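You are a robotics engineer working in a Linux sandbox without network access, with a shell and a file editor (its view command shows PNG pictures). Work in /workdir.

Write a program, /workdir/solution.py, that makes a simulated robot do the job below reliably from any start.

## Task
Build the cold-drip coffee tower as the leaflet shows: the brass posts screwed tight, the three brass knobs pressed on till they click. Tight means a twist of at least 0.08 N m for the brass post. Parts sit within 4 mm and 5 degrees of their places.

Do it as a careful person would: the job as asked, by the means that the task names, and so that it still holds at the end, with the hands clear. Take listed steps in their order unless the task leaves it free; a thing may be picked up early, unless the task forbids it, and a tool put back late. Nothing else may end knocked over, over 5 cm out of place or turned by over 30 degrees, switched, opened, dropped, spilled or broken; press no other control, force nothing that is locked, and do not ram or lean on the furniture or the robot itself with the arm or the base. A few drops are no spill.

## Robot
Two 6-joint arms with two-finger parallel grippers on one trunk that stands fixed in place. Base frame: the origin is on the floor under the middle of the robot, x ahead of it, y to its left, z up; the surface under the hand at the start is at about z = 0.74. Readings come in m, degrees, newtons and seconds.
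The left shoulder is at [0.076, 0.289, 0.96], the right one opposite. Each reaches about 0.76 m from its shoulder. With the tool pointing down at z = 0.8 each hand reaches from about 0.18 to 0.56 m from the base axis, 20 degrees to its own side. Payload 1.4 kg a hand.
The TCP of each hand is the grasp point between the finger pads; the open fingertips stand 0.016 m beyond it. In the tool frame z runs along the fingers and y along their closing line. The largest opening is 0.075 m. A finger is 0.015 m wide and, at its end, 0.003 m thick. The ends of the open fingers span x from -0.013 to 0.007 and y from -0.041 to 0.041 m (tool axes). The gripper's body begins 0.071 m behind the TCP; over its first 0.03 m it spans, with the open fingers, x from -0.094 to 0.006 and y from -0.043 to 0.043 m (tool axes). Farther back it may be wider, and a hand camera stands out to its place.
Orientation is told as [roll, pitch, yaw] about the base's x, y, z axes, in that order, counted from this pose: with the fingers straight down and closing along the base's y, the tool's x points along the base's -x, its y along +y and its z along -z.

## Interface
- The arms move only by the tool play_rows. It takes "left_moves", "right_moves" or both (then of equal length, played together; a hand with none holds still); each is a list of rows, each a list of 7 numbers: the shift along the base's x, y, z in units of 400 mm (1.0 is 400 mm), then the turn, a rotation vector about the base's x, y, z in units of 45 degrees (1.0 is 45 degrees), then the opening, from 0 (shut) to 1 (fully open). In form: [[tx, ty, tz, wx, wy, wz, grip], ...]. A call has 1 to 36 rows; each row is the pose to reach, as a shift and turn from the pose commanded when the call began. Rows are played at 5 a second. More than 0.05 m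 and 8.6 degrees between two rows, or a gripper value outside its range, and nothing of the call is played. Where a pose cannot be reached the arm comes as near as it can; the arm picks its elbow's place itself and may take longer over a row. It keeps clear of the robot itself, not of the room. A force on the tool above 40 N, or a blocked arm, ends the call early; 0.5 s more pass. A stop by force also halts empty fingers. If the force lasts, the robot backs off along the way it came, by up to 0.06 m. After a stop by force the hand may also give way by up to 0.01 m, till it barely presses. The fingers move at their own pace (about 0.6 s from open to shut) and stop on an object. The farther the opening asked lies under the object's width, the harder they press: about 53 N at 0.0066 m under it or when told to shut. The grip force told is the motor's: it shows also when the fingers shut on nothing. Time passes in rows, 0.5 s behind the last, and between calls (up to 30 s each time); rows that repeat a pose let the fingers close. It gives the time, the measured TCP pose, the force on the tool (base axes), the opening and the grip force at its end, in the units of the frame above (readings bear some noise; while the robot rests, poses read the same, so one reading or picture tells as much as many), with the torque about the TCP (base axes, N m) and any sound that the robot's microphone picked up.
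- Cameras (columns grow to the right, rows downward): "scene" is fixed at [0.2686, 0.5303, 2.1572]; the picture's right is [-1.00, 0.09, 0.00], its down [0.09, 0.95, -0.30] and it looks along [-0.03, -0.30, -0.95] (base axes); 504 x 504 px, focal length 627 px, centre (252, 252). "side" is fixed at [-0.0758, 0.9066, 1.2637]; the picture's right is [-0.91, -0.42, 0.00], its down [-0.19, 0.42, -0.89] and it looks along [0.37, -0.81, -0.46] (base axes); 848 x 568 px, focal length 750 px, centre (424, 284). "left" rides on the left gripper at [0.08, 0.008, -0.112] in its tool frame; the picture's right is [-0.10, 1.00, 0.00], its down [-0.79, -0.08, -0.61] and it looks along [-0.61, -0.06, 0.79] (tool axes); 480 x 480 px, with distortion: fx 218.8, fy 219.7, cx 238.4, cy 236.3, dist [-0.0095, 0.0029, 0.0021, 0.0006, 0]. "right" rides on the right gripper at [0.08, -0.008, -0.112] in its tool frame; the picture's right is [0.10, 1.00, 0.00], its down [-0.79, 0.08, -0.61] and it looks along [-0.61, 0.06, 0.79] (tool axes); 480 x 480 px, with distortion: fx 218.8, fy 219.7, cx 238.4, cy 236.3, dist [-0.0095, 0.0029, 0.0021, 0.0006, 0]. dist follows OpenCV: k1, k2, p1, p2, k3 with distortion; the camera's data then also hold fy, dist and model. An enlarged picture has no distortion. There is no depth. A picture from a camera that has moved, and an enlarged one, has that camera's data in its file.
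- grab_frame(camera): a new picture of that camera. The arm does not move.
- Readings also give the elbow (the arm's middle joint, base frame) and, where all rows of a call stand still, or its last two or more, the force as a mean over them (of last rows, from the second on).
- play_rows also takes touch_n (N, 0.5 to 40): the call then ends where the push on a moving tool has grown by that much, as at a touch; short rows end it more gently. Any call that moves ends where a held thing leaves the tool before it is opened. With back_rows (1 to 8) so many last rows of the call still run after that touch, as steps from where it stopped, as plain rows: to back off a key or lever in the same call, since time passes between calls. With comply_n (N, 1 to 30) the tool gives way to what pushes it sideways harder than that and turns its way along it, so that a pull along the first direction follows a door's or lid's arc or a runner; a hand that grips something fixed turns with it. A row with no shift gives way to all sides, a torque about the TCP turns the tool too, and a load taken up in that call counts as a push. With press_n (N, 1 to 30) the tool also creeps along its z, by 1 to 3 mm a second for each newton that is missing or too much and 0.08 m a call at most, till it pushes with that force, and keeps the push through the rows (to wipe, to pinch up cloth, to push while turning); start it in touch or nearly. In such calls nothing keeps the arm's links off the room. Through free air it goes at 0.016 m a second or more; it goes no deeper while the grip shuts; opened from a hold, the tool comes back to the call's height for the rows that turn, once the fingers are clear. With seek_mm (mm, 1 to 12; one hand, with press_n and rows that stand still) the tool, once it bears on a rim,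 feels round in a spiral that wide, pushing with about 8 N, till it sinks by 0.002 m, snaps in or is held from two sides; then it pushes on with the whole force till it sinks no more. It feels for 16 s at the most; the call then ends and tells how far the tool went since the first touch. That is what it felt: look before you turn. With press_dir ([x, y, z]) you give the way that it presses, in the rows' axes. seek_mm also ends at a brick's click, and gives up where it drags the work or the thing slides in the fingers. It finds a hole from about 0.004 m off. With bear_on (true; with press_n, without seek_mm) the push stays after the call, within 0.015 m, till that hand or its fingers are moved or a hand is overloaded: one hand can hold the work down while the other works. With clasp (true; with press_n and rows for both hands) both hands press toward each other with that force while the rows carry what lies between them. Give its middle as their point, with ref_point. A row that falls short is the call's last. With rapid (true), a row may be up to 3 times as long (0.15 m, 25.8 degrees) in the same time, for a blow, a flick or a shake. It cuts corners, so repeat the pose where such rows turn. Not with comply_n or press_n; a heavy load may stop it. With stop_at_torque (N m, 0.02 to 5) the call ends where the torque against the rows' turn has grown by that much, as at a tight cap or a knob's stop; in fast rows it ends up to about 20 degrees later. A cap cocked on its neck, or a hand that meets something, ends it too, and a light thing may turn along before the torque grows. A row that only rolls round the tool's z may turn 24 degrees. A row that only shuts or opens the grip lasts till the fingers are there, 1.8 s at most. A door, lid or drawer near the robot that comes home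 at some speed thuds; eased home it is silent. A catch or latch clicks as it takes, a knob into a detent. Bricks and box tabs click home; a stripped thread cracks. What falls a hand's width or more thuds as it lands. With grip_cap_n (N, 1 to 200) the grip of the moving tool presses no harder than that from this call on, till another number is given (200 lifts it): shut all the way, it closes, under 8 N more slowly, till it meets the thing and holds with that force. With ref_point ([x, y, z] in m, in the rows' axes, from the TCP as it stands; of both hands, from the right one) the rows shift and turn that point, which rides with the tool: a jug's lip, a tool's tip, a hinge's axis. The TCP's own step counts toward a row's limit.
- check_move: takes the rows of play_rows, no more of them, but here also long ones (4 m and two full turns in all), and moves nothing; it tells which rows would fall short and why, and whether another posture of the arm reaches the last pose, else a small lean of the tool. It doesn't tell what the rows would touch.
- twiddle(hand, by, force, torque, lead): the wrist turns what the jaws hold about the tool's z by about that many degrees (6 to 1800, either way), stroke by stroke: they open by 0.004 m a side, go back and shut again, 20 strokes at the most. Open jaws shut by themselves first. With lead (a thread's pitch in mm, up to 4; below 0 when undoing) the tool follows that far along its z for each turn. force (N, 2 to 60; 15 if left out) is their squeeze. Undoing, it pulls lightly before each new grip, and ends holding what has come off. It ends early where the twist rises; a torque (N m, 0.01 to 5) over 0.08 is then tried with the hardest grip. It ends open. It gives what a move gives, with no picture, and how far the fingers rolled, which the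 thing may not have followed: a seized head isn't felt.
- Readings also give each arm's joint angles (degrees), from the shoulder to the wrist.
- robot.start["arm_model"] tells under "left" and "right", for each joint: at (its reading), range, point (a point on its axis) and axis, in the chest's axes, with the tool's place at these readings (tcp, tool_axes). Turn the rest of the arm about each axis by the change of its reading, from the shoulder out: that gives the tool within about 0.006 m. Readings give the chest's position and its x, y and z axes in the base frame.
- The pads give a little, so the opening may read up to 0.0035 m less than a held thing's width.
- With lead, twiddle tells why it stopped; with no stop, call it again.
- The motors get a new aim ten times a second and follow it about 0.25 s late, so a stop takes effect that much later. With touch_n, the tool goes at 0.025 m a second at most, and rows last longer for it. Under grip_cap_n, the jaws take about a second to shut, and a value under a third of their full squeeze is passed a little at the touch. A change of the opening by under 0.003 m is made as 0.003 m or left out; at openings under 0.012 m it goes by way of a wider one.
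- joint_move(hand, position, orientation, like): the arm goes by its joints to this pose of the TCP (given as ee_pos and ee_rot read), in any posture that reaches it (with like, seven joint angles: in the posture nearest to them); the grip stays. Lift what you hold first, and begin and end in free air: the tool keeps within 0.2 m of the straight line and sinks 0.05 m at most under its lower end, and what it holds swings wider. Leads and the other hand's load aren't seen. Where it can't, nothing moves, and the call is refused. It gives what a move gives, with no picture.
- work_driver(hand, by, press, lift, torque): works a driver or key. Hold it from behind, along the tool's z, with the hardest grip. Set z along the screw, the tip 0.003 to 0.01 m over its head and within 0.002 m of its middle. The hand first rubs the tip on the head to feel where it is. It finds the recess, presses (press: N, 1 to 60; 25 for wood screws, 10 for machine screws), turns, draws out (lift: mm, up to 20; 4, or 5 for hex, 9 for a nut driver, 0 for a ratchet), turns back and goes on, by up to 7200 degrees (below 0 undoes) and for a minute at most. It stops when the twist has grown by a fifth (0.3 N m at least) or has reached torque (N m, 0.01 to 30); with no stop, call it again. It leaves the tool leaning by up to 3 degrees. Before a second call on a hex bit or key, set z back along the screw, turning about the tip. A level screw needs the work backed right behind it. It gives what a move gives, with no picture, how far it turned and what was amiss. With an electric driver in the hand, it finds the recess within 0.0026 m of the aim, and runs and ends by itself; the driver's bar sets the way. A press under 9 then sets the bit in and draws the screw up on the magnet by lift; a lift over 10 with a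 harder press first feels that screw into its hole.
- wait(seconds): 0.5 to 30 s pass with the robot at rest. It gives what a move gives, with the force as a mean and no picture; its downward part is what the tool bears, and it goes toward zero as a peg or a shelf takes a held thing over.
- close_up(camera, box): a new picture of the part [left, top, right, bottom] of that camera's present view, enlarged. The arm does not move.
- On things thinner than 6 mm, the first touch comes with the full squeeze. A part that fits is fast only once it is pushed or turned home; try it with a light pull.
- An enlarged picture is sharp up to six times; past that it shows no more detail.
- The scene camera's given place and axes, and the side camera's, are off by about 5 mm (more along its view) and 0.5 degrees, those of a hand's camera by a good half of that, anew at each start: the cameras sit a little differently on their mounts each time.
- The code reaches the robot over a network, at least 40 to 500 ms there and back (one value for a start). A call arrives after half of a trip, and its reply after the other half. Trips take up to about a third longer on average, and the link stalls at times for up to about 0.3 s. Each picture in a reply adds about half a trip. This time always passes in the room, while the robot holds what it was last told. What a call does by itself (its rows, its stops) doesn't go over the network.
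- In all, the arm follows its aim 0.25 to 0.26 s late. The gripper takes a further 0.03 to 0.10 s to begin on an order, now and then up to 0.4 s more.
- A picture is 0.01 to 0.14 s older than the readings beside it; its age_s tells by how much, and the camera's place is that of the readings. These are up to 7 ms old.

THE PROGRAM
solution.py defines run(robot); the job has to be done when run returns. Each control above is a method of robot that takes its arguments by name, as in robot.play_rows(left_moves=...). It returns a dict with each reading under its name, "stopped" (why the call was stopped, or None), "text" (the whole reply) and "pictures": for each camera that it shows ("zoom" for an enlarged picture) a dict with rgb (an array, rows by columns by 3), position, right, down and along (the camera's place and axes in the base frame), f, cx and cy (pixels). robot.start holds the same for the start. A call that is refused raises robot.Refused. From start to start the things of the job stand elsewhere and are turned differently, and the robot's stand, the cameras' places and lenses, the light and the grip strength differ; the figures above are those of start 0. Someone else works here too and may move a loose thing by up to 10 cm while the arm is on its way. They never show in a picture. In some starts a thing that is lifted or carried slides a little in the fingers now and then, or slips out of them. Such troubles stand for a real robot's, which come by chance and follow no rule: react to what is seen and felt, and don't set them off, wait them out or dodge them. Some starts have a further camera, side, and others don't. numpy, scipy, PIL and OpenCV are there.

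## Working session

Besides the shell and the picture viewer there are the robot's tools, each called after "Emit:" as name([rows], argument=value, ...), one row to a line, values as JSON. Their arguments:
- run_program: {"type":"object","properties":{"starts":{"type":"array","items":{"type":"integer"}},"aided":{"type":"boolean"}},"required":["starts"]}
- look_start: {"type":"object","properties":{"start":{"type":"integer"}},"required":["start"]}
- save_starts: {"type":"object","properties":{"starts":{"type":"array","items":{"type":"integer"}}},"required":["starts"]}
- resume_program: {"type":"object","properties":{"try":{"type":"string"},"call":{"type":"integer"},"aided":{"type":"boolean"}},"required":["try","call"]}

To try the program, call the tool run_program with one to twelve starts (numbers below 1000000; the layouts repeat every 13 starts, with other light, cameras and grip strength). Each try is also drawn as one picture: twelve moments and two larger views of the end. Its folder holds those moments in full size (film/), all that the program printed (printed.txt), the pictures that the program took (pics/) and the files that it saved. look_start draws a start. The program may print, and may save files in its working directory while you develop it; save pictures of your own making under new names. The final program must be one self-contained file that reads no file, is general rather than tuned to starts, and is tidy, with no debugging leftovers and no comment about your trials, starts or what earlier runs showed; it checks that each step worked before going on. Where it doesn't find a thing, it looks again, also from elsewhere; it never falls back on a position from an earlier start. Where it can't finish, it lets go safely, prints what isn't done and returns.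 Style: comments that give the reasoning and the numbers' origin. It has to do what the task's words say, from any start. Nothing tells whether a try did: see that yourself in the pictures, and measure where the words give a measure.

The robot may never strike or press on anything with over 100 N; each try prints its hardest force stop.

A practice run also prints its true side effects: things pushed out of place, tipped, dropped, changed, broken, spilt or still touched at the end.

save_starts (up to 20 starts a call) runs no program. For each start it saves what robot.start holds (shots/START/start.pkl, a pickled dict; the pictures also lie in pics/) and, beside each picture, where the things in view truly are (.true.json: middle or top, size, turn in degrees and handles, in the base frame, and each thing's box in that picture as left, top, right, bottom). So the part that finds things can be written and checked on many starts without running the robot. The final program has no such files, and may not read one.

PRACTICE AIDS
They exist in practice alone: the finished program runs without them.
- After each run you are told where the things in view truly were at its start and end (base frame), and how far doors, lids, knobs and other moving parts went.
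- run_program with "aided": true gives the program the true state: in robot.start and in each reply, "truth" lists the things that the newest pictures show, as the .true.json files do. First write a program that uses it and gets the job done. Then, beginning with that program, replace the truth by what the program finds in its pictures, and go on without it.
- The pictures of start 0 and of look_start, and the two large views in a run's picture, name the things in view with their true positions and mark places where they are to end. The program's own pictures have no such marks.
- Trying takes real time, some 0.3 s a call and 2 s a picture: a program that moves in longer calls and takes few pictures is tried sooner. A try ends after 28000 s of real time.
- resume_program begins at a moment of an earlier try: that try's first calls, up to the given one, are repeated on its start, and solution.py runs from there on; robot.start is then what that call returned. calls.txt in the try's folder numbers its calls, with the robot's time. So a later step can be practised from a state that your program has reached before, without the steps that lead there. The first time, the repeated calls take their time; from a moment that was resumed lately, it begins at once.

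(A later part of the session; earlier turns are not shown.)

```bash
cd /workdir && cat src/d_arm.py src/e_room.py
```

```text
# ---------------------------------------------------------------------- arms

JOINTS = [0, 1, 3, 4, 5, 6]  # the readings list a seventh joint that this arm lacks
NEUTRAL = DEG * np.array([0, 0, 90, 90, 90, 0])  # upper arm upright, tool straight down
FULL = 0.075  # widest opening
# Measured on the arm: how far each joint trails its command by friction, idle and per
# N m of load; its stiffness (N m per rad), how much it bends per N m, and its play.
LAG = DEG * np.array([0.3, 0.26, 0.52, 0.38, 0.38, 0.36])
LAG_GROWTH = DEG * np.array([0, 0.06, 0, 0.21, 0.39, 0])
STIFFNESS = np.array([80.0, 80, 80, 10, 10, 10])
BENDING = DEG * np.array([0, 0.08, 0.08, 0.35, 0.35, 0])
PLAY = DEG * np.array([0.13, 0, 0, 0, 0.07, 0])
# Spread of the errors that change from start to start: shift of the whole arm,
# the joints' zeros, the camera's mount, and the bending of arm and wrist.
SPREAD = np.r_[[0.02] * 3, DEG * np.array([0.5, 1, 1, 3, 3, 3]), [3 * MM] * 3, [0.35 * DEG] * 3, 0.3, 0.5]


def linkage(home, axes, points, turns):
    """Tool pose, joint axes and points on them after the joints have turned."""
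    T, moved = np.eye(4), []
    for axis, point, turn in zip(axes, points, np.moveaxis(turns, -1, 0)):
        T = T @ pose(point, rot(np.multiply.outer(turn, axis))) @ pose(-point)
        moved.append((T[..., :3, :3] @ axis, apply(T, point)))
    return T @ home, *(np.stack(column, -2) for column in zip(*moved))


class Arm:
    """One arm.  Poses are true ones: the readings corrected by a model of
    their errors, which the hand's camera calibrates."""

    def __init__(self, robot, side):
        self.robot, self.side = robot, side
        start = robot.start
        model = start["arm_model"][side]
        chest = pose(start["chest position"], np.array(start["chest axes"]).T)
        self.q = DEG * np.array(model["at"])[JOINTS]
        self.limits = DEG * np.array(model["range"])[JOINTS].T
        tool = chest @ pose(model["tcp"], np.array(model["tool_axes"]).T)
        home, axes, self.points = linkage(tool, np.array(model["axis"])[JOINTS] @ chest[:3, :3].T,
                                          apply(chest, model["point"])[JOINTS], NEUTRAL - self.q)
        # In the neutral posture the arm lies in one plane, square to the base.
        self.shoulder = self.points[0] * (1, 1, 0)
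        self.points[:, 1] = home[1, 3] = self.shoulder[1]
        self.home, self.axes = pose(home[:3, 3], DOWN), axes.round()
        self.lens = View(start["pictures"][side])
        self.told_mount = inv(self.chain(self.q)[0]) @ self.lens.told
        self.errors, self.play = np.zeros(len(SPREAD)), np.zeros(6)
        self.command = self.q  # joint angles last asked for
        self.hitch = None  # why the last rows were not played through
        self.rested = True
        self.opening = FULL
        self.load = 0.0  # weight in the hand
        self.snaps = 0  # how many were heard while this arm worked
        self.barred = []  # postures that the robot has refused
        self.take(start)

    # Kinematics

    def chain(self, q):
        return linkage(self.home, self.axes, self.points, q - NEUTRAL)

    def jacobian(self, q, point=(0, 0, 0)):
        T, axes, points = self.chain(q)
        return np.c_[cross(axes, apply(T, point) - points), axes].T

    def weight_torques(self, q):
        """Torque of the links' weight on each joint; masses of a typical 5 kg arm."""
        T, axes, points = self.chain(q)
        p = np.moveaxis(points, -2, 0)
        centres = np.stack([p[0], (p[1] + p[2]) / 2, (p[2] + p[3]) / 2, (p[3] + p[4]) / 2, p[5],
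                            apply(T, (-0.044, 0, -0.085))], -2)
        borne = 9.81 * np.triu(np.tile([0, 1.3, 1.0, 0.45, 0.4, 0.7], (6, 1)))
        return (axes * cross(borne @ centres - borne.sum(1)[:, None] * points, -UP)).sum(-1)

    def bias(self, q, errors):
        """True less read joint angles."""
        return errors[3:9] + BENDING * self.weight_torques(q) * (1 + np.repeat(errors[15:], 3))

    def tool(self, q=None):
        """True tool pose, now or at the readings q."""
        q = self.q + self.play if q is None else q
        return pose(self.errors[:3]) @ self.chain(q + self.bias(q, self.errors))[0]

    @property
    def mount(self):
        return self.told_mount @ nudge(self.errors[9:15])

    def solve(self, T):
        """The readings at which the tool truly is at T, and how far they are from
        the joints' limits (below 0 if T is out of reach)."""
        wrist = np.r_[self.points[5, :2], self.points[4, 2]]  # where the last two axes meet
        at = apply(T @ inv(self.home), wrist) - self.errors[:3] - self.shoulder
        swing = np.arctan2(at[..., 1], at[..., 0])
        R = rot(np.multiply.outer(-swing, UP)) @ T[..., :3, :3] @ DOWN
        pitch = np.arctan2(R[..., 0, 2], R[..., 2, 2])
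        # In the arm's plane, as complex numbers: outward + i upward.
        corners = (np.vstack([self.points[1:4], wrist]) - self.shoulder) @ (1, 0, 1j)
        upper, fore, drop = np.diff(corners)
        span = norm(at[..., :2], axis=-1) + 1j * at[..., 2] - corners[0] - drop * np.exp(-1j * pitch)
        cos = (abs(span) ** 2 - abs(upper) ** 2 - abs(fore) ** 2) / abs(2 * upper * fore)
        bend = np.arccos(np.clip(cos, -1, 1))
        elbow = np.angle(fore / upper) + np.maximum(bend, 8 * DEG)
        lift = np.angle((upper + fore * np.exp(-1j * elbow)) / span)
        turns = np.stack([swing, lift, elbow, pitch - lift - elbow, -np.arcsin(np.clip(R[..., 1, 2], -1, 1)),
                          np.arctan2(R[..., 1, 0], R[..., 1, 1])], -1)
        true = NEUTRAL + turns * self.axes.sum(1)
        q = true - self.bias(true - self.errors[3:9], self.errors)
        # A nearly straight elbow (under 12 degrees) counts as a limit, too.
        return q, np.minimum(np.minimum(q - self.limits[0], self.limits[1] - q).min(-1), bend - 12 * DEG)

    def bearing(self, position):
        """Direction from the shoulder."""
        return np.arctan2(position[..., 1] - self.shoulder[1], position[..., 0] - self.shoulder[0])

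    # Motion

    def take(self, reply):
        """Keep a reply's readings."""
        def reading(name):
            return np.array(reply[f"{self.side}_{name}"], float)
        # Angles come in tenths of a degree; the position sharpens them.
        q = DEG * reading("joint angles")[JOINTS]
        J = self.jacobian(q)[:3]
        q = q + J.T @ np.linalg.solve(J @ J.T + 0.01 * np.eye(3), reading("ee_pos") - self.chain(q)[0][:3, 3])
        self.q, self.play = q, np.clip(self.play - (q - self.q), -PLAY, PLAY)
        self.width, self.moment, self.reply = float(reading("width")), reading("moment"), reply
        self.snaps += any(sound in str(reply.get("heard")) for sound in ("snap", "click"))

    def jump(self, q):
        """Go to q by the robot's own joint move, which also makes the command known."""
        T = self.chain(q)[0]
        angles = Rotation.from_matrix(T[:3, :3] @ DOWN).as_euler("xyz", degrees=True)
        try:
            self.take(self.robot.joint_move(hand=self.side, position=T[:3, 3].tolist(), orientation=angles.tolist(),
                                            like=np.insert(q / DEG, 2, 0).tolist()))
            self.command = self.q if self.reply["stopped"] else q
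        except self.robot.Refused:
            self.command = self.q  # right but for the friction
        self.rested = False

    def rows(self, path):
        """The arguments of play_rows or check_move for a path of joint angles."""
        origin, grip = self.chain(self.command)[0], np.clip(self.opening / FULL, 0, 1)
        rows = [[*(T[:3, 3] - origin[:3, 3]) / 0.4, *rotvec(T[:3, :3] @ origin[:3, :3].T) / (45 * DEG), grip]
                for T in self.chain(path)[0]]
        return {self.side + "_moves": np.array(rows).tolist()}

    def vet(self, goal):
        """Make sure that the robot, which shuns its own body, lets the hand go straight to `goal`."""
        q = self.solve(goal)[0]
        # Commands lead the joints by a few millimetres, which may be toward the body.
        path = np.linspace(self.command, self.solve(pose(MM * np.array([-3, 0, -3])) @ goal)[0], 4)[1:]
        if "meet the robot" in self.robot.check_move(**self.rows(path))["text"]:
            self.barred.append(q)
            raise Trouble(f"the {self.side} hand would come too near the robot")

    def send(self, commands, opening=None, **options):
        """Play joint commands, one a row; tells whether all were played."""
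        self.opening = self.opening if opening is None else opening
        limit = (2.7 if options.get("rapid") else 0.9) * np.array([0.05, 8.6 * DEG])
        path, last = [], self.command
        for q in np.clip(commands, self.limits[0] + 0.2 * DEG, self.limits[1] - 0.2 * DEG):
            poses = self.chain(np.linspace(last, q, 9))[0]
            step = np.max([norm(offset(A, B).reshape(2, 3), axis=1) for A, B in zip(poses, poses[1:])], axis=0)
            path += list(np.linspace(last, q, 2 + int(max(8 * step / limit)))[1:])
            last = q
        for chunk in np.array_split(path, 1 + (len(path) - 1) // 36):
            reply = self.robot.play_rows(**self.rows(chunk), **options)
            self.take(reply)
            self.command, self.rested = chunk[-1], False
            self.hitch = reply["stopped"] or ("out of reach" if "out of reach" in reply["text"] else None)
            if self.hitch:
                self.jump(self.q + self.effort(self.q))  # the command is no longer the one sent
                if "left the tool" in self.hitch:
                    raise Lost(f"the {self.side} hand has lost what it held")
                return False
        return True

    def lag(self, q):
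        return LAG + LAG_GROWTH * abs(self.weight_torques(q) - self.jacobian(q)[2] * self.load)

    def effort(self, q, push=0.0):
        """What a command needs beyond q to bear the load and push down with `push` N."""
        return self.jacobian(q)[2] * (self.load - push) / STIFFNESS

    def trace(self, path, opening=None, push=0.0, **options):
        """Follow joint angles, leading each joint by its friction lag."""
        lead, last, commands = np.zeros(6), self.q, []
        for q in path:
            moved = abs(q - last) > 0.1 * DEG
            lead, last = np.where(moved, np.sign(q - last) * self.lag(q), lead), np.where(moved, q, last)
            commands.append(q + lead + self.effort(q, push))
        return self.send(commands, opening, **options)

    def move(self, goal, speed=0.1, **options):
        """Go straight to a true pose, or as near as the joints allow."""
        here = self.tool()
        d = offset(here, goal)
        count = 1 + int(max(norm(d[:3]) / (0.2 * speed), norm(d[3:]) / (7 * DEG)))
        path = self.solve(here @ nudge(np.outer(np.arange(1, count + 1) / count, d)))[0]
        return self.trace(path - self.play, **options)

    def nod(self, point, dz):
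        """Move `point` (tool axes) up or down by the shoulder alone: one joint cannot stray from its arc."""
        turn = dz / self.jacobian(self.q, point)[2, 1]
        self.trace(self.q + np.outer((0.3, 0.55, 0.8, 1), turn * np.eye(6)[1]))

    def settle(self, goal, point=(0, 0, 0), tolerance=0.6 * MM, lever=0.02, height=0.4, tries=12):
        """Bring `point` (tool axes) to where it is with the tool at `goal`.  A joint
        that moves stops about 0.15 degrees off at random, so each go moves as few
        as pay.  A turn counts by `lever` (m), an error in z by the share `height`."""
        weights = np.array([1, 1, height, 0.02, 0.02, lever])
        extra = np.zeros(6)
        for k in range(tries + 1):
            here = self.tool()
            error = weights * np.r_[apply(goal, point) - apply(here, point), rotvec(goal[:3, :3] @ here[:3, :3].T)]
            if k == tries or norm(error) < tolerance * (1 + k / 12):
                return norm(error)
            J, choices = weights[:, None] * self.jacobian(self.q, point), []
            for joints in (list(c) for count in (1, 2, 3, 4, 6) for c in combinations(range(6), count)):
                step, A = np.zeros(6), J[:, joints]
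                step[joints] = np.linalg.solve(A.T @ A + 1e-5 * np.eye(len(joints)), A.T @ error)
                choices.append((norm(error - J @ step) ** 2 + (0.1 * DEG * norm(A)) ** 2, step))
            step = min(choices, key=lambda choice: choice[0])[1]
            way, before, lag = np.sign(step), self.q, self.lag(self.q)
            extra = np.where(extra * way > 0, extra, 0)
            self.send([self.q + step + way * (lag + PLAY) + abs(way) * self.play + extra + self.effort(self.q)])
            extra = np.where(abs(self.q - before) < 0.08 * DEG, extra + 0.3 * way * lag, 0)

    def grip(self, opening, **options):
        """Work the fingers with the joints relaxed where they are."""
        self.trace([self.q], opening, **options)

    # Sight

    def look(self, points):
        """A picture, enlarged round the true world points."""
        if not self.rested:
            # A picture is older than its readings, and the soft arm swings on for a moment.
            self.take(self.robot.wait(seconds=0.6))
            self.rested = True
        box = frame(self.lens, apply(inv(self.tool() @ self.mount), points))
        view = View(self.robot.close_up(camera=self.side, box=box)["pictures"]["zoom"])
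        # The arm may have crept on since its last reading; the picture tells by how much.
        T, now = self.chain(self.q)[0], view.told @ inv(self.told_mount)
        weights = np.repeat([1, 0.2], 3)
        J = weights[:, None] * self.jacobian(self.q)
        crept = weights * np.r_[now[:3, 3] - T[:3, 3], rotvec(now[:3, :3] @ T[:3, :3].T)]
        step = np.linalg.solve(J.T @ J + 1e-4 * np.eye(6), J.T @ crept)
        self.q, self.play = self.q + step, np.clip(self.play - step, -PLAY, PLAY)
        view.pose = self.tool() @ self.mount
        view.cover = [(finger_shape(self.width), inv(self.mount))]
        return view

    def calibrate(self, sightings, fingers):
        """Fit the error model to sightings (joint angles, fit, true pose of the
        thing) and to a fit of the fingers.  Gives each sighting's misfit."""
        def whitening(fit, floor):
            return inv(np.linalg.cholesky(inv(fit.information + np.eye(6)) + np.diag(np.repeat(floor, 3) ** 2)))
        q, fits, things = zip(*sightings)
        q, things = np.array(q), np.array(things)
        # The model leaves about 0.5 mm and 0.12 degrees unexplained.
        scales = [whitening(fingers, (0.3 * MM, 0.3 * DEG))] + [whitening(fit, (0.5 * MM, 0.12 * DEG)) for fit in fits]

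        def residuals(errors):
            mount = self.told_mount @ nudge(errors[9:15])
            seen = inv(pose(errors[:3]) @ self.chain(q + self.bias(q, errors))[0] @ mount) @ things
            rows = np.concatenate([scale @ offset(fit.T, T)
                                   for scale, fit, T in zip(scales, [fingers, *fits], [inv(mount), *seen])])
            return np.r_[rows / (1 + rows ** 2 / 9) ** 0.25, errors / SPREAD]
        result = least_squares(residuals, self.errors, x_scale=SPREAD, max_nfev=30)
        self.errors = result.x
        return norm(result.fun[6:-len(SPREAD)].reshape(-1, 6), axis=1)


# ---------------------------------------------------------------- free space

CELL, ORIGIN, CELLS = 2 * MM, np.array([-0.2, -0.8]), (560, 800)  # the map's grid
MARGINS = MM * np.array([0, 2, 4, 7, 10, 15, 22, 30])
PLATFORM = np.array([0.16, 0.435, 0.862])  # front, side and top of the robot's own, measured in pictures


def box(x, y, z, counts):
    """Points that fill a box given in mm."""
    return MM * np.stack(np.meshgrid(*map(np.linspace, *zip(x, y, z), counts)), -1).reshape(-1, 3)


def finger_points(opening):
    z = np.linspace(FINGER[0, 0] + 2.5 * MM, FINGER[-1, 0], 12)
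    far, thick = (np.interp(-z, -FINGER[:, 0], FINGER[:, k]) for k in (1, 2))
    return np.vstack([np.c_[6.2 * MM + share * (far - 6.2 * MM), side * (opening / 2 + layer * thick), z]
                      for side in (-1, 1) for share in np.linspace(0, 1, 5) for layer in (0, 1 - 0.5 * share)])


# The rest of the hand in tool axes, from the robot's data and from pictures:
# its body, the wrist behind it, and the camera with its stalk.
HAND = np.vstack([box((-94, 8), (-45, 45), (-70, -100), (10, 9, 2)), box((-74, -14), (-30, 30), (-120, -200), (2, 4, 4)),
                  apply(pose((0.088, 0, -0.122), rot((0, -0.65, 0))), box((-14, 14), (-24, 24), (-14, 14), (3, 5, 3))),
                  box((0, 60), (-8, 8), (-120, -120), (6, 2, 1))])
BALL = np.vstack([-UP, circle(1, 0, 8)[0], circle(0.7, -0.7, 6)[0]])  # lower half of a unit ball


def cell(points):
    index = np.rint((points[..., :2] - ORIGIN) / CELL).astype(int)
    return tuple(np.clip(index[..., k], 0, CELLS[k] - 1) for k in (0, 1))


def cell_points(stride=1):
    """The cells' middles on the table."""
    xy = ORIGIN + CELL * np.moveaxis(np.mgrid[:CELLS[0]:stride, :CELLS[1]:stride], 0, -1)
    return np.dstack([xy, np.full(xy.shape[:2], TABLE)])


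def disc(radius):
    return cv2.getStructuringElement(cv2.MORPH_ELLIPSE, (2 * round(radius / CELL) + 1,) * 2)


def stand_heights(cameras, places):
    """Heights of the leaflet stands: wide colourless areas behind the parts' places
    where no picture shows wood.  None rises faster than 4 in 1 or above 0.29 m."""
    grid = cell_points(2)
    wood, pale = np.zeros((2, *grid.shape[:2]), bool)
    for sights in cameras:
        table = table_tint([view for view, _ in sights])
        for view, _ in sights:
            points = apply(inv(view.pose), grid)
            u = view.pixels(points)
            tint, seen = tints(view.colours(u), table), view.contains(u) & (grid[..., 0] > 0.3)
            seen[seen] = view.uncovered(points[seen])
            wood |= seen & (likeness(tint, BARE) > 0.3)
            pale |= seen & (tint[..., 1] < -0.06) & (tint[..., 2] < -0.1)
    for x, y, _ in places:
        pale &= (grid[..., 0] > x) | (abs(grid[..., 1] - y) > 0.12)
    mask = cv2.medianBlur(cv2.resize(np.uint8(pale & ~wood), CELLS[::-1], interpolation=cv2.INTER_NEAREST), 7)
    _, labels, sizes, _ = cv2.connectedComponentsWithStats(mask)
    mask &= sizes[labels, cv2.CC_STAT_WIDTH] > 0.16 / CELL  # wider than any part
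    mask = np.maximum.accumulate(mask, axis=0)  # what lies behind them is avoided, too
    mask = cv2.dilate(cv2.morphologyEx(mask, cv2.MORPH_OPEN, disc(0.04)), disc(4 * MM))
    return TABLE + np.minimum(4 * CELL * cv2.distanceTransform(mask, cv2.DIST_L2, 3), 0.29)


class Room:
    """How high things stand at each spot, and how far an arm keeps from them."""

    def __init__(self, ground, things):
        self.heights = heights = ground.astype(np.float32)
        grid = cell_points()
        for kind, T in things:
            reach = kind.radius + kind.height * np.sin(lean_of(T)) + CELL
            window = tuple(slice(a, b + 1) for a, b in zip(cell(T[:3, 3] - reach), cell(T[:3, 3] + reach)))
            for planes in kind.bulk.solids:
                planes = planes @ inv(T)
                rise = np.where(abs(planes[:, 2]) < 1e-6, 1e-6, planes[:, 2])
                z = (CELL / 4 - grid[window][..., :2] @ planes[:, :2].T - planes[:, 3]) / rise
                top, bottom = z[..., rise > 0].min(-1), z[..., rise < 0].max(-1)
                heights[window] = np.maximum(heights[window], np.where(top > bottom, top, 0))
        self.grown = np.stack([cv2.dilate(heights, disc(margin)) for margin in MARGINS])

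    def gap(self, points, support=0.0):
        """The widest margin that all points keep from what is higher than `support`;
        below 0 if one is inside something."""
        heights = self.grown[(slice(None), *cell(points))]
        above = np.where(heights > support + 2 * MM, points[..., 2] - heights, 1).min(-1)
        count = (np.moveaxis(above, 0, -1) > MARGINS).sum(-1)
        return np.where(count, MARGINS[count - 1], np.minimum(above[0], -MM))

    def clearance(self, arm, q, opening, support=0.0, load=np.zeros((0, 3))):
        """The gap for the arm at q; only the fingers may come close to `support`."""
        T, (_, axes, p) = arm.tool(q), arm.chain(q)
        motor = p[..., 4, :] + 0.02 * arm.axes[4].sum() * axes[..., 4, :]
        links = np.stack([motor, p[..., 3, :], (2 * p[..., 3, :] + p[..., 2, :]) / 3], -2)
        links = (links[..., None, :] + 0.05 * BALL).reshape(*q.shape[:-1], -1, 3)
        return np.minimum(self.gap(apply(T, finger_points(opening)), support),
                          self.gap(np.concatenate([apply(T, np.vstack([HAND, load])), links], -2)))

    def ease(self, arm, tools, rise, opening, support):
        """The cost of working at these tool poses and up to `rise` above them:
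        about 1 for an awkward pose, infinite for an impossible one."""
        q, slack = arm.solve(tools)
        slack = np.minimum(slack, arm.solve(raised(tools, rise))[1])
        cost, fit = np.full(slack.shape, np.inf), slack > 1.5 * DEG
        for barred in arm.barred:
            fit &= abs(q - barred).max(-1) > 12 * DEG
        if fit.any():
            q = q[fit]
            gap = self.clearance(arm, q, opening, support)
            # The robot refuses poses at which the hand, as read, is within 10 to 20 mm of its platform.
            read = apply(arm.chain(q)[0], np.vstack([finger_points(opening), HAND]))
            near = np.maximum(0.022 - norm(np.maximum(abs(read) - PLATFORM, 0), axis=-1).min(-1), 0)
            cost[fit] = (np.where(gap > 0, (6 * MM / (abs(gap) + MM)) ** 2, np.inf) + (near / (5 * MM)) ** 2
                         + np.exp(1 - slack[fit] / (7 * DEG)) + 0.15 * norm((q - NEUTRAL)[:, 4:], axis=1) ** 2)
        return cost

    def route(self, arm, goal, opening, load):
        """Joint angles to pass on the way to `goal`: the shortest way that keeps
        30 mm clear, over poses above and behind both ends; else the clearest."""
        def gap(a, b):
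            count = 3 + int(abs(b - a).max() / (1.5 * DEG))
            return self.clearance(arm, np.linspace(a, b, count), opening, load=load).min()

        def exits(q):
            T = arm.tool(q)
            inward = -heading(arm.bearing(T[:3, 3]))
            shifts = [dz * UP + dr * inward for dz in (0.03, 0.06, 0.1, 0.15, 0.22) for dr in (0, 0.05, 0.11, 0.2)]
            options, slack = arm.solve(pose(shifts) @ T)
            own = gap(q, q)
            options = [(o, gap(q, o)) for o in options[slack > 0]]
            # Leaving an end costs nothing as long as the way is no tighter than the end itself.
            return [(q, 1.0)] + [(o, 1.0 if g >= min(own, 15 * MM) else g) for o, g in options]

        ways = [(a, b, min(ga, gb)) for (a, ga), (b, gb) in product(exits(arm.q), exits(goal))]
        ways.sort(key=lambda way: norm(np.diff([arm.q, way[0], way[1], goal], axis=0), axis=1).sum())
        best, widest = None, -np.inf
        for a, b, ends in ways:
            if ends > widest and min(gap(a, a), gap(b, b)) > widest and (found := min(ends, gap(a, b))) > widest:
                best, widest = [a, b, goal], found
        return best, widest
```

```bash
cd /workdir && sed -n 1,430p src/f_job.py
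```

```text
# ------------------------------------------------------------------- the job

class Handling:
    """How a kind is held and where it goes.  In mm: its width between the pads, the
    fingertips' heights over its underside, the height of its seat over the table, how
    far above that it first meets the tower, and where it rests till it is driven
    home.  In N: the grip and its weight."""

    def __init__(self, width, tips, seat, entry, rest, grip, weight):
        self.width, self.seat, self.entry, self.rest = MM * np.array([width, seat, entry, rest])
        self.tips, self.grip, self.weight = MM * np.array(tips), grip, weight
        self.release = self.width + 9 * MM


# In the leaflet's order.  Glass and thin plastic get a gentle grip, metal and wood the full one.
HANDLING = {KIT[name]: Handling(*figures) for name, figures in {
    "brass post": (15, (52, 66), 18, 11, 4, 200, 1.4),
    "carafe": (58, (33,), 18, 5, 0, 28, 0.7),
    "dark shelf": (22, (2,), 108, 22, 0, 200, 0.4),
    "cup": (56, (30,), 100, 18, 0, 28, 0.5),
    "screen": (13, (7,), 136, 12, 0, 200, 0.2),
    "black post": (15, (36, 50), 118, 12, 0, 200, 0.5),
    "pale shelf": (27, (2,), 190, 18, 0, 200, 0.4),
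    "knob": (18, (4.5,), 200, 8, 3, 200, 0.3),
    "tank": (58, (52,), 182, 16, 0, 28, 0.5),
    "lid": (18, (16,), 253, 7, 0, 200, 0.2)}.items()}
# A part that has tumbled is taken at this height on its axis, where it is this wide (mm).
# From this lean (degrees) it falls upright by itself, with a good margin.
RIGHTING = {KIT[name]: np.array(figures) * (MM, MM, DEG) for name, figures in {
    "brass post": (66, 15, 0), "black post": (56, 15, 0), "knob": (12.5, 18, 15), "carafe": (32, 58, 12),
    "cup": (33, 56, 12), "tank": (48, 58, 6), "screen": (1, 47, 50), "lid": (9, 58, 48)}.items()}
BASE, BRASS_POST, KNOB = KIT["base"], KIT["brass post"], KIT["knob"]
INSETS = ("carafe", "cup", "screen", "tank", "lid")
PAD = MM * np.array([-2, 0, 8])  # where the pads hold a part's axis, in tool axes
TIP = MM * np.array([4.5, 0, 17.2])  # the fingertips' foremost corner
TILTS, WIDE_TILTS = DEG * np.arange(-30, 61, 7.5), DEG * np.arange(-60, 76, 5)
# Aims (outward, aside) for one go after the other.  A part that lands short slides outward and in.
SEARCH = MM * np.array([(-0.6, 0), (-0.6, 0), (-2.2, 0), (1, 0), (-1, 1.3), (-1, -1.3), (-3.5, 0), (2.5, 0),
                        (1, 1.3), (1, -1.3), (-2.5, 1.3), (-2.5, -1.3)])


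class Part:
    def __init__(self, kind, T):
        self.kind, self.T = kind, T
        self.fast = kind not in (BRASS_POST, KNOB)  # these must be screwed or pressed home

    def width(self):
        return RIGHTING[self.kind][1] if tumbled(self.T) else HANDLING[self.kind].width

    def grasps(self):
        """(tilt, family of grasps) for all ways to take it as it rests."""
        kind, T = self.kind, self.T
        if not tumbled(T):
            return [(tilt, family) for tilt, tip in product(TILTS, HANDLING[kind].tips)
                    for family in grasps(kind, tilt, tip)]
        # The fingers close level and across its axis, 2.5 mm over the table at the least.
        x, y, z = apply(T, RIGHTING[kind][0] * UP)
        floor = apply(T, kind.hull)[:, 2].min() + 2.5 * MM
        ways = YAWS if T[2, 2] < -0.9 else np.arctan2(T[1, 2], T[0, 2]) + np.array([0, np.pi])
        return [(tilt, inv(T) @ tool_pose((x, y, max(z, floor + overhang(tilt))), half, tilt) @ pose(-PAD))
                for tilt in WIDE_TILTS for half in np.split(ways, 2)]


class Hold:
    """A part in a hand: its width there, the lean at which it rested, and its
    pose in tool axes, as it was taken and as it was last seen."""

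    def __init__(self, arm, part, H):
        self.arm, self.part, self.width, self.taken, self.H = arm, part, part.width(), H, H
        up = (arm.tool() @ H)[2]
        self.lean = np.arctan2(-up[0], up[2]) * tumbled(part.T)

    def empty(self):
        return self.arm.width < self.width - 6 * MM

    def rise(self, T=np.eye(4)):
        return rise_of(self.part.kind, inv(self.H), T)

    def leeway(self):
        """The pads fix it across their faces; it may sink and swing between them."""
        to_part = inv(self.taken)
        across = unit(np.cross(to_part[:3, 1], UP))
        R, pad = np.c_[across, np.cross(UP, across), UP], apply(to_part, PAD)
        spreads = [1 * MM, 0.4 * MM, 3 * MM, 0.8 * DEG, 2 * DEG, 1.5 * DEG if self.part.kind.plate else 1e-4]
        return np.block([[R, np.cross(pad, R.T).T], [0 * R, R]]) * spreads


def outline(kind, T, margin=0.0):
    """Points round a part."""
    return apply(T, np.vstack([circle(kind.radius + margin, z, 16)[0] for z in (-margin, kind.height + margin)]))


def opening_for(width):
    return min(width + 15 * MM, FULL - 2 * MM)


def overhang(tilt):
    """How far the fingertips reach below the pads' middle."""
    return -apply(tool_pose((0, 0, 0), 0.0, tilt), finger_points(0) - PAD)[:, 2].min()


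def grasps(kind, tilt, tip):
    """Tool poses in an upright part's axes, in families whose members are alike by its symmetry."""
    up = (tip + overhang(tilt)) * UP
    if not kind.plate:
        return [tool_pose(up, YAWS, tilt) @ pose(-PAD)]
    # One finger goes into the shelf's hole, the other onto the middle of a side (45 mm out).
    sides = DEG * np.array([60, 180, 300])
    web = (45 * MM - HANDLING[kind].width / 2) * heading(sides) + up
    return [tool_pose(web, sides + way, tilt) @ pose(-PAD) for way in (90 * DEG, -90 * DEG)]


def squared(kind, grasp):
    """The same grasp, a round part's axes being spun so that the fingers close along their y."""
    return grasp if kind.plate else upright(yaw=np.arctan2(grasp[0, 1], grasp[1, 1])) @ grasp


def rise_of(kind, grasp, T=np.eye(4)):
    """How far the hand must go up for its fingertips to pass over a part that rests as at T."""
    return max(apply(T, kind.hull)[:, 2].max() - apply(T @ grasp, finger_points(0))[:, 2].min(), 0.01) + 0.015


def rests(kind, spots, lean=0.0):
    """Poses for a part at each of these spots, turned all ways."""
    return spots[..., None, :, :] @ upright(yaw=CORNER_TURNS if kind.plate else YAWS) @ kind.resting(lean)


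class Job:
    def __init__(self, robot):
        self.robot = robot
        self.arms = [Arm(robot, "left"), Arm(robot, "right")]
        self.base = None  # the tower's pose
        self.built = [(BASE, np.zeros(3))]  # kinds and their places in the tower
        self.loose = []
        self.stands = np.full(CELLS, TABLE)
        self.rack = []  # where posts stood
        self.shift = np.zeros(3)  # of the robot in the scene camera's reckoning, which all poses share
        self.area = None  # bounds of what is surely table
        self.vain = []  # where a part was looked for in vain
        self.fallen = set()  # kinds of which one went astray, and may have tumbled
        self.held = None
        self.pending = None  # the part that was let go at its place but is not finished
        self.surveys = 0
        self.last = None  # the arm that worked last

    # What stands where

    def tower(self):
        return [] if self.base is None else [(kind, self.base @ pose(at)) for kind, at in self.built]

    def things(self, without=None):
        return self.tower() + [(part.kind, part.T) for part in self.loose if part is not without]

    def room(self, arm, without=None):
        ground = self.stands.astype(np.float32)

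        def column(a, b, radius, top):
            patch = np.zeros(CELLS, np.float32)
            ends = (tuple(int(k) for k in cell(np.asarray(p) + self.shift)[::-1]) for p in (a, b))
            np.maximum(ground, cv2.line(patch, *ends, top, round(2 * radius / CELL)), out=ground)
        # The robot's platform and mast, the shoulder, and the parked other arm.
        (x, right), (_, left) = (cell(self.shift + PLATFORM * (1, side, 0)) for side in (-1, 1))
        ground[:x, right:left] = PLATFORM[2]
        other = self.arms[arm is self.arms[0]]
        column((0, 0, 0), (0, 0, 0), 0.04, 2.0)
        column(arm.shoulder, arm.shoulder, 0.06, 1.0)
        column(other.shoulder, self.parking(other)[:3, 3], 0.06, 2.0)
        for spot in self.rack:
            column(spot - self.shift, spot - self.shift, 0.034, TABLE + RACK_TOP + 0.01)
        return Room(ground, self.things(without))

    def tower_shape(self, without=INSETS):
        """As far as it is built; as a rule without the parts that sit in it with play."""
        shape = Shape()
        for kind, at in self.built:
            if kind.name not in without:
                shape.add(kind.shape, at)
        return shape

    def tower_kind(self):
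        """The tower as one thing to search for; its top plate gives the colour."""
        if len(self.built) == 1:
            return BASE
        top, at = [(kind, at) for kind, at in self.built if kind.plate][-1]
        kind = Kind("base", self.tower_shape(()), 82, 29, top.colour, [(38, (at[2] + top.probes[0, 2]) / MM)])
        kind.period = 2 * np.pi
        return kind

    def lacking(self):
        """How many of each kind are not in the tower yet."""
        counts = {kind: kind.count - sum(other is kind for other, _ in self.built) for kind in KIT.values()}
        return {kind: count for kind, count in counts.items() if count}

    def due(self):
        """The kind that the leaflet asks for next, if any."""
        return next((kind for kind in HANDLING if kind in self.lacking()), None)

    def places(self, kind):
        """A kind's free places in the tower.  The far corner comes first, so that
        the hand need not reach over a done one."""
        places = (CORNERS if kind.count > 1 else np.zeros((1, 3))) + HANDLING[kind].seat * UP
        places = [at for at in places if all(other is not kind or norm(at - used) > MM for other, used in self.built)]
        return sorted(places, key=lambda at: -apply(self.base, at)[0])

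    # Getting about

    def parking(self, arm):
        """Out to the side, clear of the other arm and of the scene camera's view."""
        side = np.sign(arm.shoulder[1]) * 80 * DEG
        return tool_pose(arm.shoulder + 0.2 * heading(side) + 0.99 * UP, side, 0.0)

    def parked(self, arm):
        return norm(arm.tool()[:3, 3] - self.parking(arm)[:3, 3]) < 0.05

    def park(self, arm):
        if not self.parked(arm):
            self.travel(arm, self.parking(arm), alone=False)

    def travel(self, arm, goal, opening=None, alone=True):
        """Go to a pose over and round what stands in the way."""
        if alone:
            self.park(self.arms[arm is self.arms[0]])
        q, slack = arm.solve(goal)
        part = self.held.part if self.held and self.held.arm is arm else None
        load = np.zeros((0, 3)) if part is None else outline(part.kind, self.held.H)
        way, gap = self.room(arm, part).route(arm, q, max(arm.width, opening or 0), load)
        LOG('travel', arm.side, goal[:3, 3] * 1e3, 'gap', gap * 1e3, 'slack', slack / DEG)
        if slack < -DEG or gap < 0:
            raise Trouble(f"the {arm.side} hand has no clear way to {goal[:3, 3].round(2)}")
        path = [arm.q]
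        for q in way:
            # Each leg starts and ends gently, as the soft joints would cut a fast corner.
            length = max(norm(arm.tool(q)[:3, 3] - arm.tool(path[-1])[:3, 3]) / 0.03, abs(q - path[-1]).max() / (6 * DEG))
            if length > 0.01:
                share = (1 - np.cos(np.linspace(0, np.pi, 4 + int(1.2 * length))[1:])) / 2
                path += list(path[-1] + np.outer(share, q - path[-1]))
        if len(path) > 1 and not arm.trace(path[1:], opening):
            if arm.hitch != "out of reach" or norm(offset(arm.tool(), goal)[:3]) > 0.012:
                arm.barred.append(q)
                raise Trouble(f"the {arm.side} arm did not get there: {arm.hitch}")

    def visit(self, arm, tools):
        """Go with an open hand to the first of these poses that is easy and well clear."""
        q, slack = arm.solve(tools)
        good = (slack > 5 * DEG) & (self.room(arm).clearance(arm, q, FULL) > 0.025) & (tools[:, 2, 3] > 0.87)
        if good.any():
            self.travel(arm, tools[good.argmax()], FULL)
        return good.any()

    # Looking round

    def scene_sights(self):
        """Enlarged pictures of the table, each with the patches to search in it."""
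        for arm in self.arms:
            self.park(arm)
        lens, sights = View(self.robot.start["pictures"]["scene"]), []
        for patches in PATCHES.reshape(2, 2, 4, 2, 3).swapaxes(1, 2).reshape(8, 4, 3):
            points = apply(inv(lens.pose), patches.mean(0) + box((-180, 180), (-180, 180), (0, 100), (2, 2, 2)))
            patches = patches[lens.uncovered(apply(inv(lens.pose), patches))]
            if len(patches):
                reply = self.robot.close_up(camera="scene", box=frame(lens, points))
                sights.append((View(reply["pictures"]["zoom"]), patches))
        return sights

    def hand_sights(self, arm):
        """The same from three high poses of a hand, for its half of the table.  They
        differ from survey to survey, so that a second look sees what the first did not."""
        sights, side = [], np.sign(arm.shoulder[1])
        patches = PATCHES[side * PATCHES[:, 1] > -0.1]
        for bearing, tilt in ((-15, 3), (20, 28), (-35, 28)):
            bearing = side * (bearing + 18 * np.sin(2.3 * self.surveys)) * DEG
            reach, z = np.mgrid[0.28:0.14:-0.03, 1.1:0.97:-0.02].reshape(2, -1, 1)
            if not self.visit(arm, tool_pose(arm.shoulder + reach * heading(bearing) + z * UP, bearing, tilt * DEG)):
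                continue
            camera = inv(arm.tool() @ arm.mount)
            cover = [(finger_shape(FULL), inv(arm.mount)), *((kind.bulk, camera @ T) for kind, T in self.tower())]
            spots = box((-75, 75), (-75, 75), (10, 60), (4, 4, 2))
            shares = np.array([arm.lens.uncovered(apply(camera, patch + spots), cover).mean() for patch in patches])
            sights += [(arm.look(patch + box((-100, 100), (-100, 100), (0, 90), (2, 2, 2))), patch[None])
                       for patch in patches[shares > 0.4]]
            patches = patches[shares < 0.9]
        self.park(arm)
        return sights

    def survey(self, hands=True, tower=False):
        """Find all loose parts anew, and the tower if asked.  Gives the cameras' sights."""
        cameras = [self.scene_sights(), *map(self.hand_sights, self.arms * hands)]
        DUMP(self, f'cams{self.surveys}', [[(v.rgb, v.focal, v.centre, v.pose, p) for v, p in c] for c in cameras])
        self.surveys += hands
        wanted, self.loose = self.lacking(), []
        if self.pending:
            wanted[self.pending.kind] -= 1
            self.loose.append(self.pending)
        wanted, taken = ({self.tower_kind(): 1, **wanted}, []) if tower else (wanted, self.things())
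        trials = weigh(cameras, wanted, taken, self.fallen, self.vain)
        for kind, T in choose(trials, wanted, taken, 0.22):
            LOG('found', kind.name, (T @ kind.centre)[:3, 3] * 1e3, 'lean %.0f yaw %.0f' % (lean_of(T) / DEG, np.arctan2(T[1, 2], T[0, 2]) / DEG * tumbled(T)), [(round(t[0], 2), bool(t[3].cover)) for t in trials if t[1] is T])
            if kind.name != "base":
                self.loose.append(Part(kind, T))
            else:  # its corners look alike; each keeps its number
                yaw = 0 if self.base is None else yaw_of(self.base)
                self.base = upright(T[:3, 3], yaw + wrap(yaw_of(T) - yaw, BASE.period))
        return cameras

    def calibrate(self, arm):
        """Learn the arm's errors from pictures of the base, taken in postures that differ widely."""
        sightings, fingers, arm.errors = [], None, 0 * arm.errors
        for yaw, tilt, distance in ((0, 15, 0.27), (-50, 5, 0.24), (50, 5, 0.24), (25, 32, 0.22), (-25, 32, 0.3),
                                    (0, 0, 0.2), (-65, 20, 0.22), (65, 20, 0.22), (0, 45, 0.24)):
            # The base shows 23 degrees above the picture's middle, clear of the fingers.
            more, back = (grid.ravel() for grid in np.mgrid[0:31:10, 0:0.17:0.02])
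            camera = tool_pose(self.base[:3, 3], arm.bearing(self.base[:3, 3]) + yaw * DEG, (tilt + more) * DEG)
            camera = camera @ pose(rotation=arm.mount[:3, :3]) @ pose(np.outer(distance + back, (0, 0.39, -0.92)))
            if not self.visit(arm, camera @ inv(arm.mount)):
                continue
            if fingers is None:
                view, shape = arm.look(apply(arm.tool(), [(0, -0.06, 0.02), (0, 0.06, -0.03)])), finger_shape(arm.width)
                view.cover, shape.solids = [], []
                fingers = view.find(shape, inv(arm.mount), 8 * MM, np.diag(np.repeat([3 * MM, 0.2 * DEG], 3)))
            doubt = 1.0 if len(sightings) < 3 else 0.3
            view = arm.look(outline(BASE, self.base, 0.04 * doubt))
            fit = view.find(BASE.shape, inv(view.pose) @ self.base, 0.05 * doubt,
                            doubt * np.diag(np.repeat([0.015, 3 * DEG], 3)), self.cover(view), count=5)
            if fit.score > 0.55:
                sightings.append((arm.q + arm.play, fit, self.base))
                misfit = arm.calibrate(sightings, fingers)
        if len(sightings) < 4:
            arm.errors = 0 * arm.errors
            self.vain.append((0, self.base, BASE))
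            raise TowerLost(f"the {arm.side} hand's camera does not find the base")
        LOG('calibrated', arm.side, misfit, arm.errors[:3] * 1e3, arm.errors[3:9] / DEG, arm.errors[9:15] * U6, arm.errors[15:])
        q = np.array([sighting[0] for sighting in sightings])
        return (arm.tool(q) - arm.chain(q)[0])[:, :3, 3].mean(0)

    def get_ready(self):
        """Calibrate both arms on the base, then find the parts."""
        self.base = None
        for hands in (False, True):
            if self.base is None:
                self.survey(hands, tower=True)
        if self.base is None:
            raise TowerLost("the base is not to be seen")
        # The readings are right on average, so their mean error is the scene camera's.
        self.shift = np.mean([self.calibrate(arm) for arm in self.arms], axis=0) * (1, 1, 0)
        cameras = self.survey()
        if any(apart(T, self.base) > 6 * MM for _, T in choose(detect(cameras[0], {BASE: 1}, []), {BASE: 1}, [], 0.45)):
            raise TowerLost("the base was moved during the calibration")
        self.stands = stand_heights(cameras, [T[:3, 3] for _, T in self.things()])
        self.rack = [part.T[:3, 3] for part in self.loose if part.kind.floor > TABLE]
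        self.area = ConvexHull([T[:2, 3] for _, T in self.things()]).equations

    def cover(self, view, without=None, frame=False):
        """What may hide things in a picture, in camera axes; the tower's frame only if asked."""
        things = [(kind, T) for k, (kind, T) in enumerate(self.things(without))
                  if frame or k >= len(self.built) or kind.name in INSETS]
        return [(kind.bulk, inv(view.pose) @ T) for kind, T in things if apart(T, view.pose) < 0.4]

    def locate(self, arm, part):
        """A loose part's pose as the hand's camera sees it now."""
        view, kind, reach = arm.look(outline(part.kind, part.T, 0.015)), part.kind, 0.015
        cover, guesses = self.cover(view, part, frame=True), [part.T]
        if kind in self.fallen and part is not self.pending:
            spot = upright((*(part.T @ kind.centre)[:2, 3], TABLE), np.arctan2(part.T[1, 2], part.T[0, 2]))
            guesses += [spot @ T for T in [np.eye(4)] * tumbled(part.T).item() + kind.tumbles(YAWS[::3])]

        def fit_at(T):
            # A post may stand on the rack or on the table.
            height = 3 * MM + (kind.floor - TABLE) / 3 * (not tumbled(T))
            leeway = leeway_of(kind, reach, height, 0.25 * DEG + lean_of(T) / 4 * (not tumbled(T)),
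                               (10 if tumbled(T) else 3) * DEG, T)
            return view.find(kind.shape, inv(view.pose) @ T, reach, leeway, cover, count=4)
        fit, *others = map(fit_at, guesses)
        fit = max([fit, *others], key=lambda other: other.score + 0.02 * (other is fit))
        T = view.pose @ fit.T
        SNAP(view, [(kind.shape, fit.T, cover)], f'locate {kind.name} {fit.score:.2f}')
        LOG('locate', kind.name, round(fit.score, 2), offset(part.T, T) * U6, np.array([f.score for f in others]))
        if fit.score < 0.35:
            self.vain.append((fit.score, part.T, kind))
            self.pending = None
            raise Lost(f"the {kind.name} is not where it was")
        return levelled(T) if lean_of(T) < 4 * DEG else T

    def sight_tower(self, arm, at, close=None):
        """The tower's pose as the hand's camera sees it round the place `at`.  A wide
        picture tells the distance; a `close` one, if given, sharpens the rest."""
        view = arm.look(apply(self.base, np.vstack([circle(0.08, at[2] + dz, 12)[0] for dz in (-0.02, 0.02)])))
        shape, cover = self.tower_shape(), self.cover(view)
        fit = view.find(shape, inv(view.pose) @ self.base, 10 * MM, leeway_of(BASE, 5 * MM, lean=0.4 * DEG), cover)
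        tower = view.pose @ fit.T
        SNAP(view, [(shape, fit.T, cover)], f'tower {fit.score:.2f}')
        text = f'{fit.score:.2f} {offset(self.base @ pose(at), tower @ pose(at)) * U6}'
        if fit.score < 0.35:
            LOG('  tower', text)
            raise TowerLost("the tower is not where it was")
        if close:
            fit = close.refine(shape, inv(close.pose) @ tower, 2 * fit.leeway, self.cover(close), spans=(1, 0.6, 0.4))
            text += f' close {fit.score:.2f} {offset(tower @ pose(at), close.pose @ fit.T @ pose(at))[:3] * 1e3}'
            tower = close.pose @ fit.T
        LOG('  tower', text)
        self.base = levelled(tower @ pose(at[2] * UP), TABLE)
        return tower

    def sight_held(self, *points):
        """Fit the held part anew in a picture that also takes in `points`."""
        hold, kind = self.held, self.held.part.kind
        arm = hold.arm
        if hold.empty():
            raise Lost(f"the {kind.name} has slipped from the fingers")
        view = arm.look(np.vstack([outline(kind, arm.tool() @ hold.H, 6 * MM), *points]))
        taken = inv(arm.mount) @ hold.taken
        fit = view.find(kind.shape, taken, 6 * MM, hold.leeway())
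        if fit.score < 0.45 or norm(inv(hold.leeway()) @ offset(taken, fit.T)) > 3:  # it has slid
            again = view.find(kind.shape, taken, 20 * MM, 4 * hold.leeway(), count=6)
            if again.score > max(fit.score - 0.02, 0.45):
                fit, hold.taken = again, arm.mount @ again.T
        hold.H, hold.part.T = arm.mount @ fit.T, view.pose @ fit.T
        SNAP(view, [(kind.shape, fit.T, ())], f'held {fit.score:.2f}')
        LOG('  held', kind.name, round(fit.score, 2), offset(hold.taken, hold.H) * U6, 'w %.1f' % (arm.width * 1e3))
        return view

    def sight_seated(self, view, kind, seat, cover):
        """Fit a part near its seat; pins and holes leave it little play."""
        play = 1.5 * MM if kind.name in INSETS else 0.7 * MM
        return view.find(kind.shape, inv(view.pose) @ seat, 8 * MM, leeway_of(kind, play, 3 * MM, 1.5 * DEG), cover)

    # Planning

    def approach(self, kind, grasp):
```

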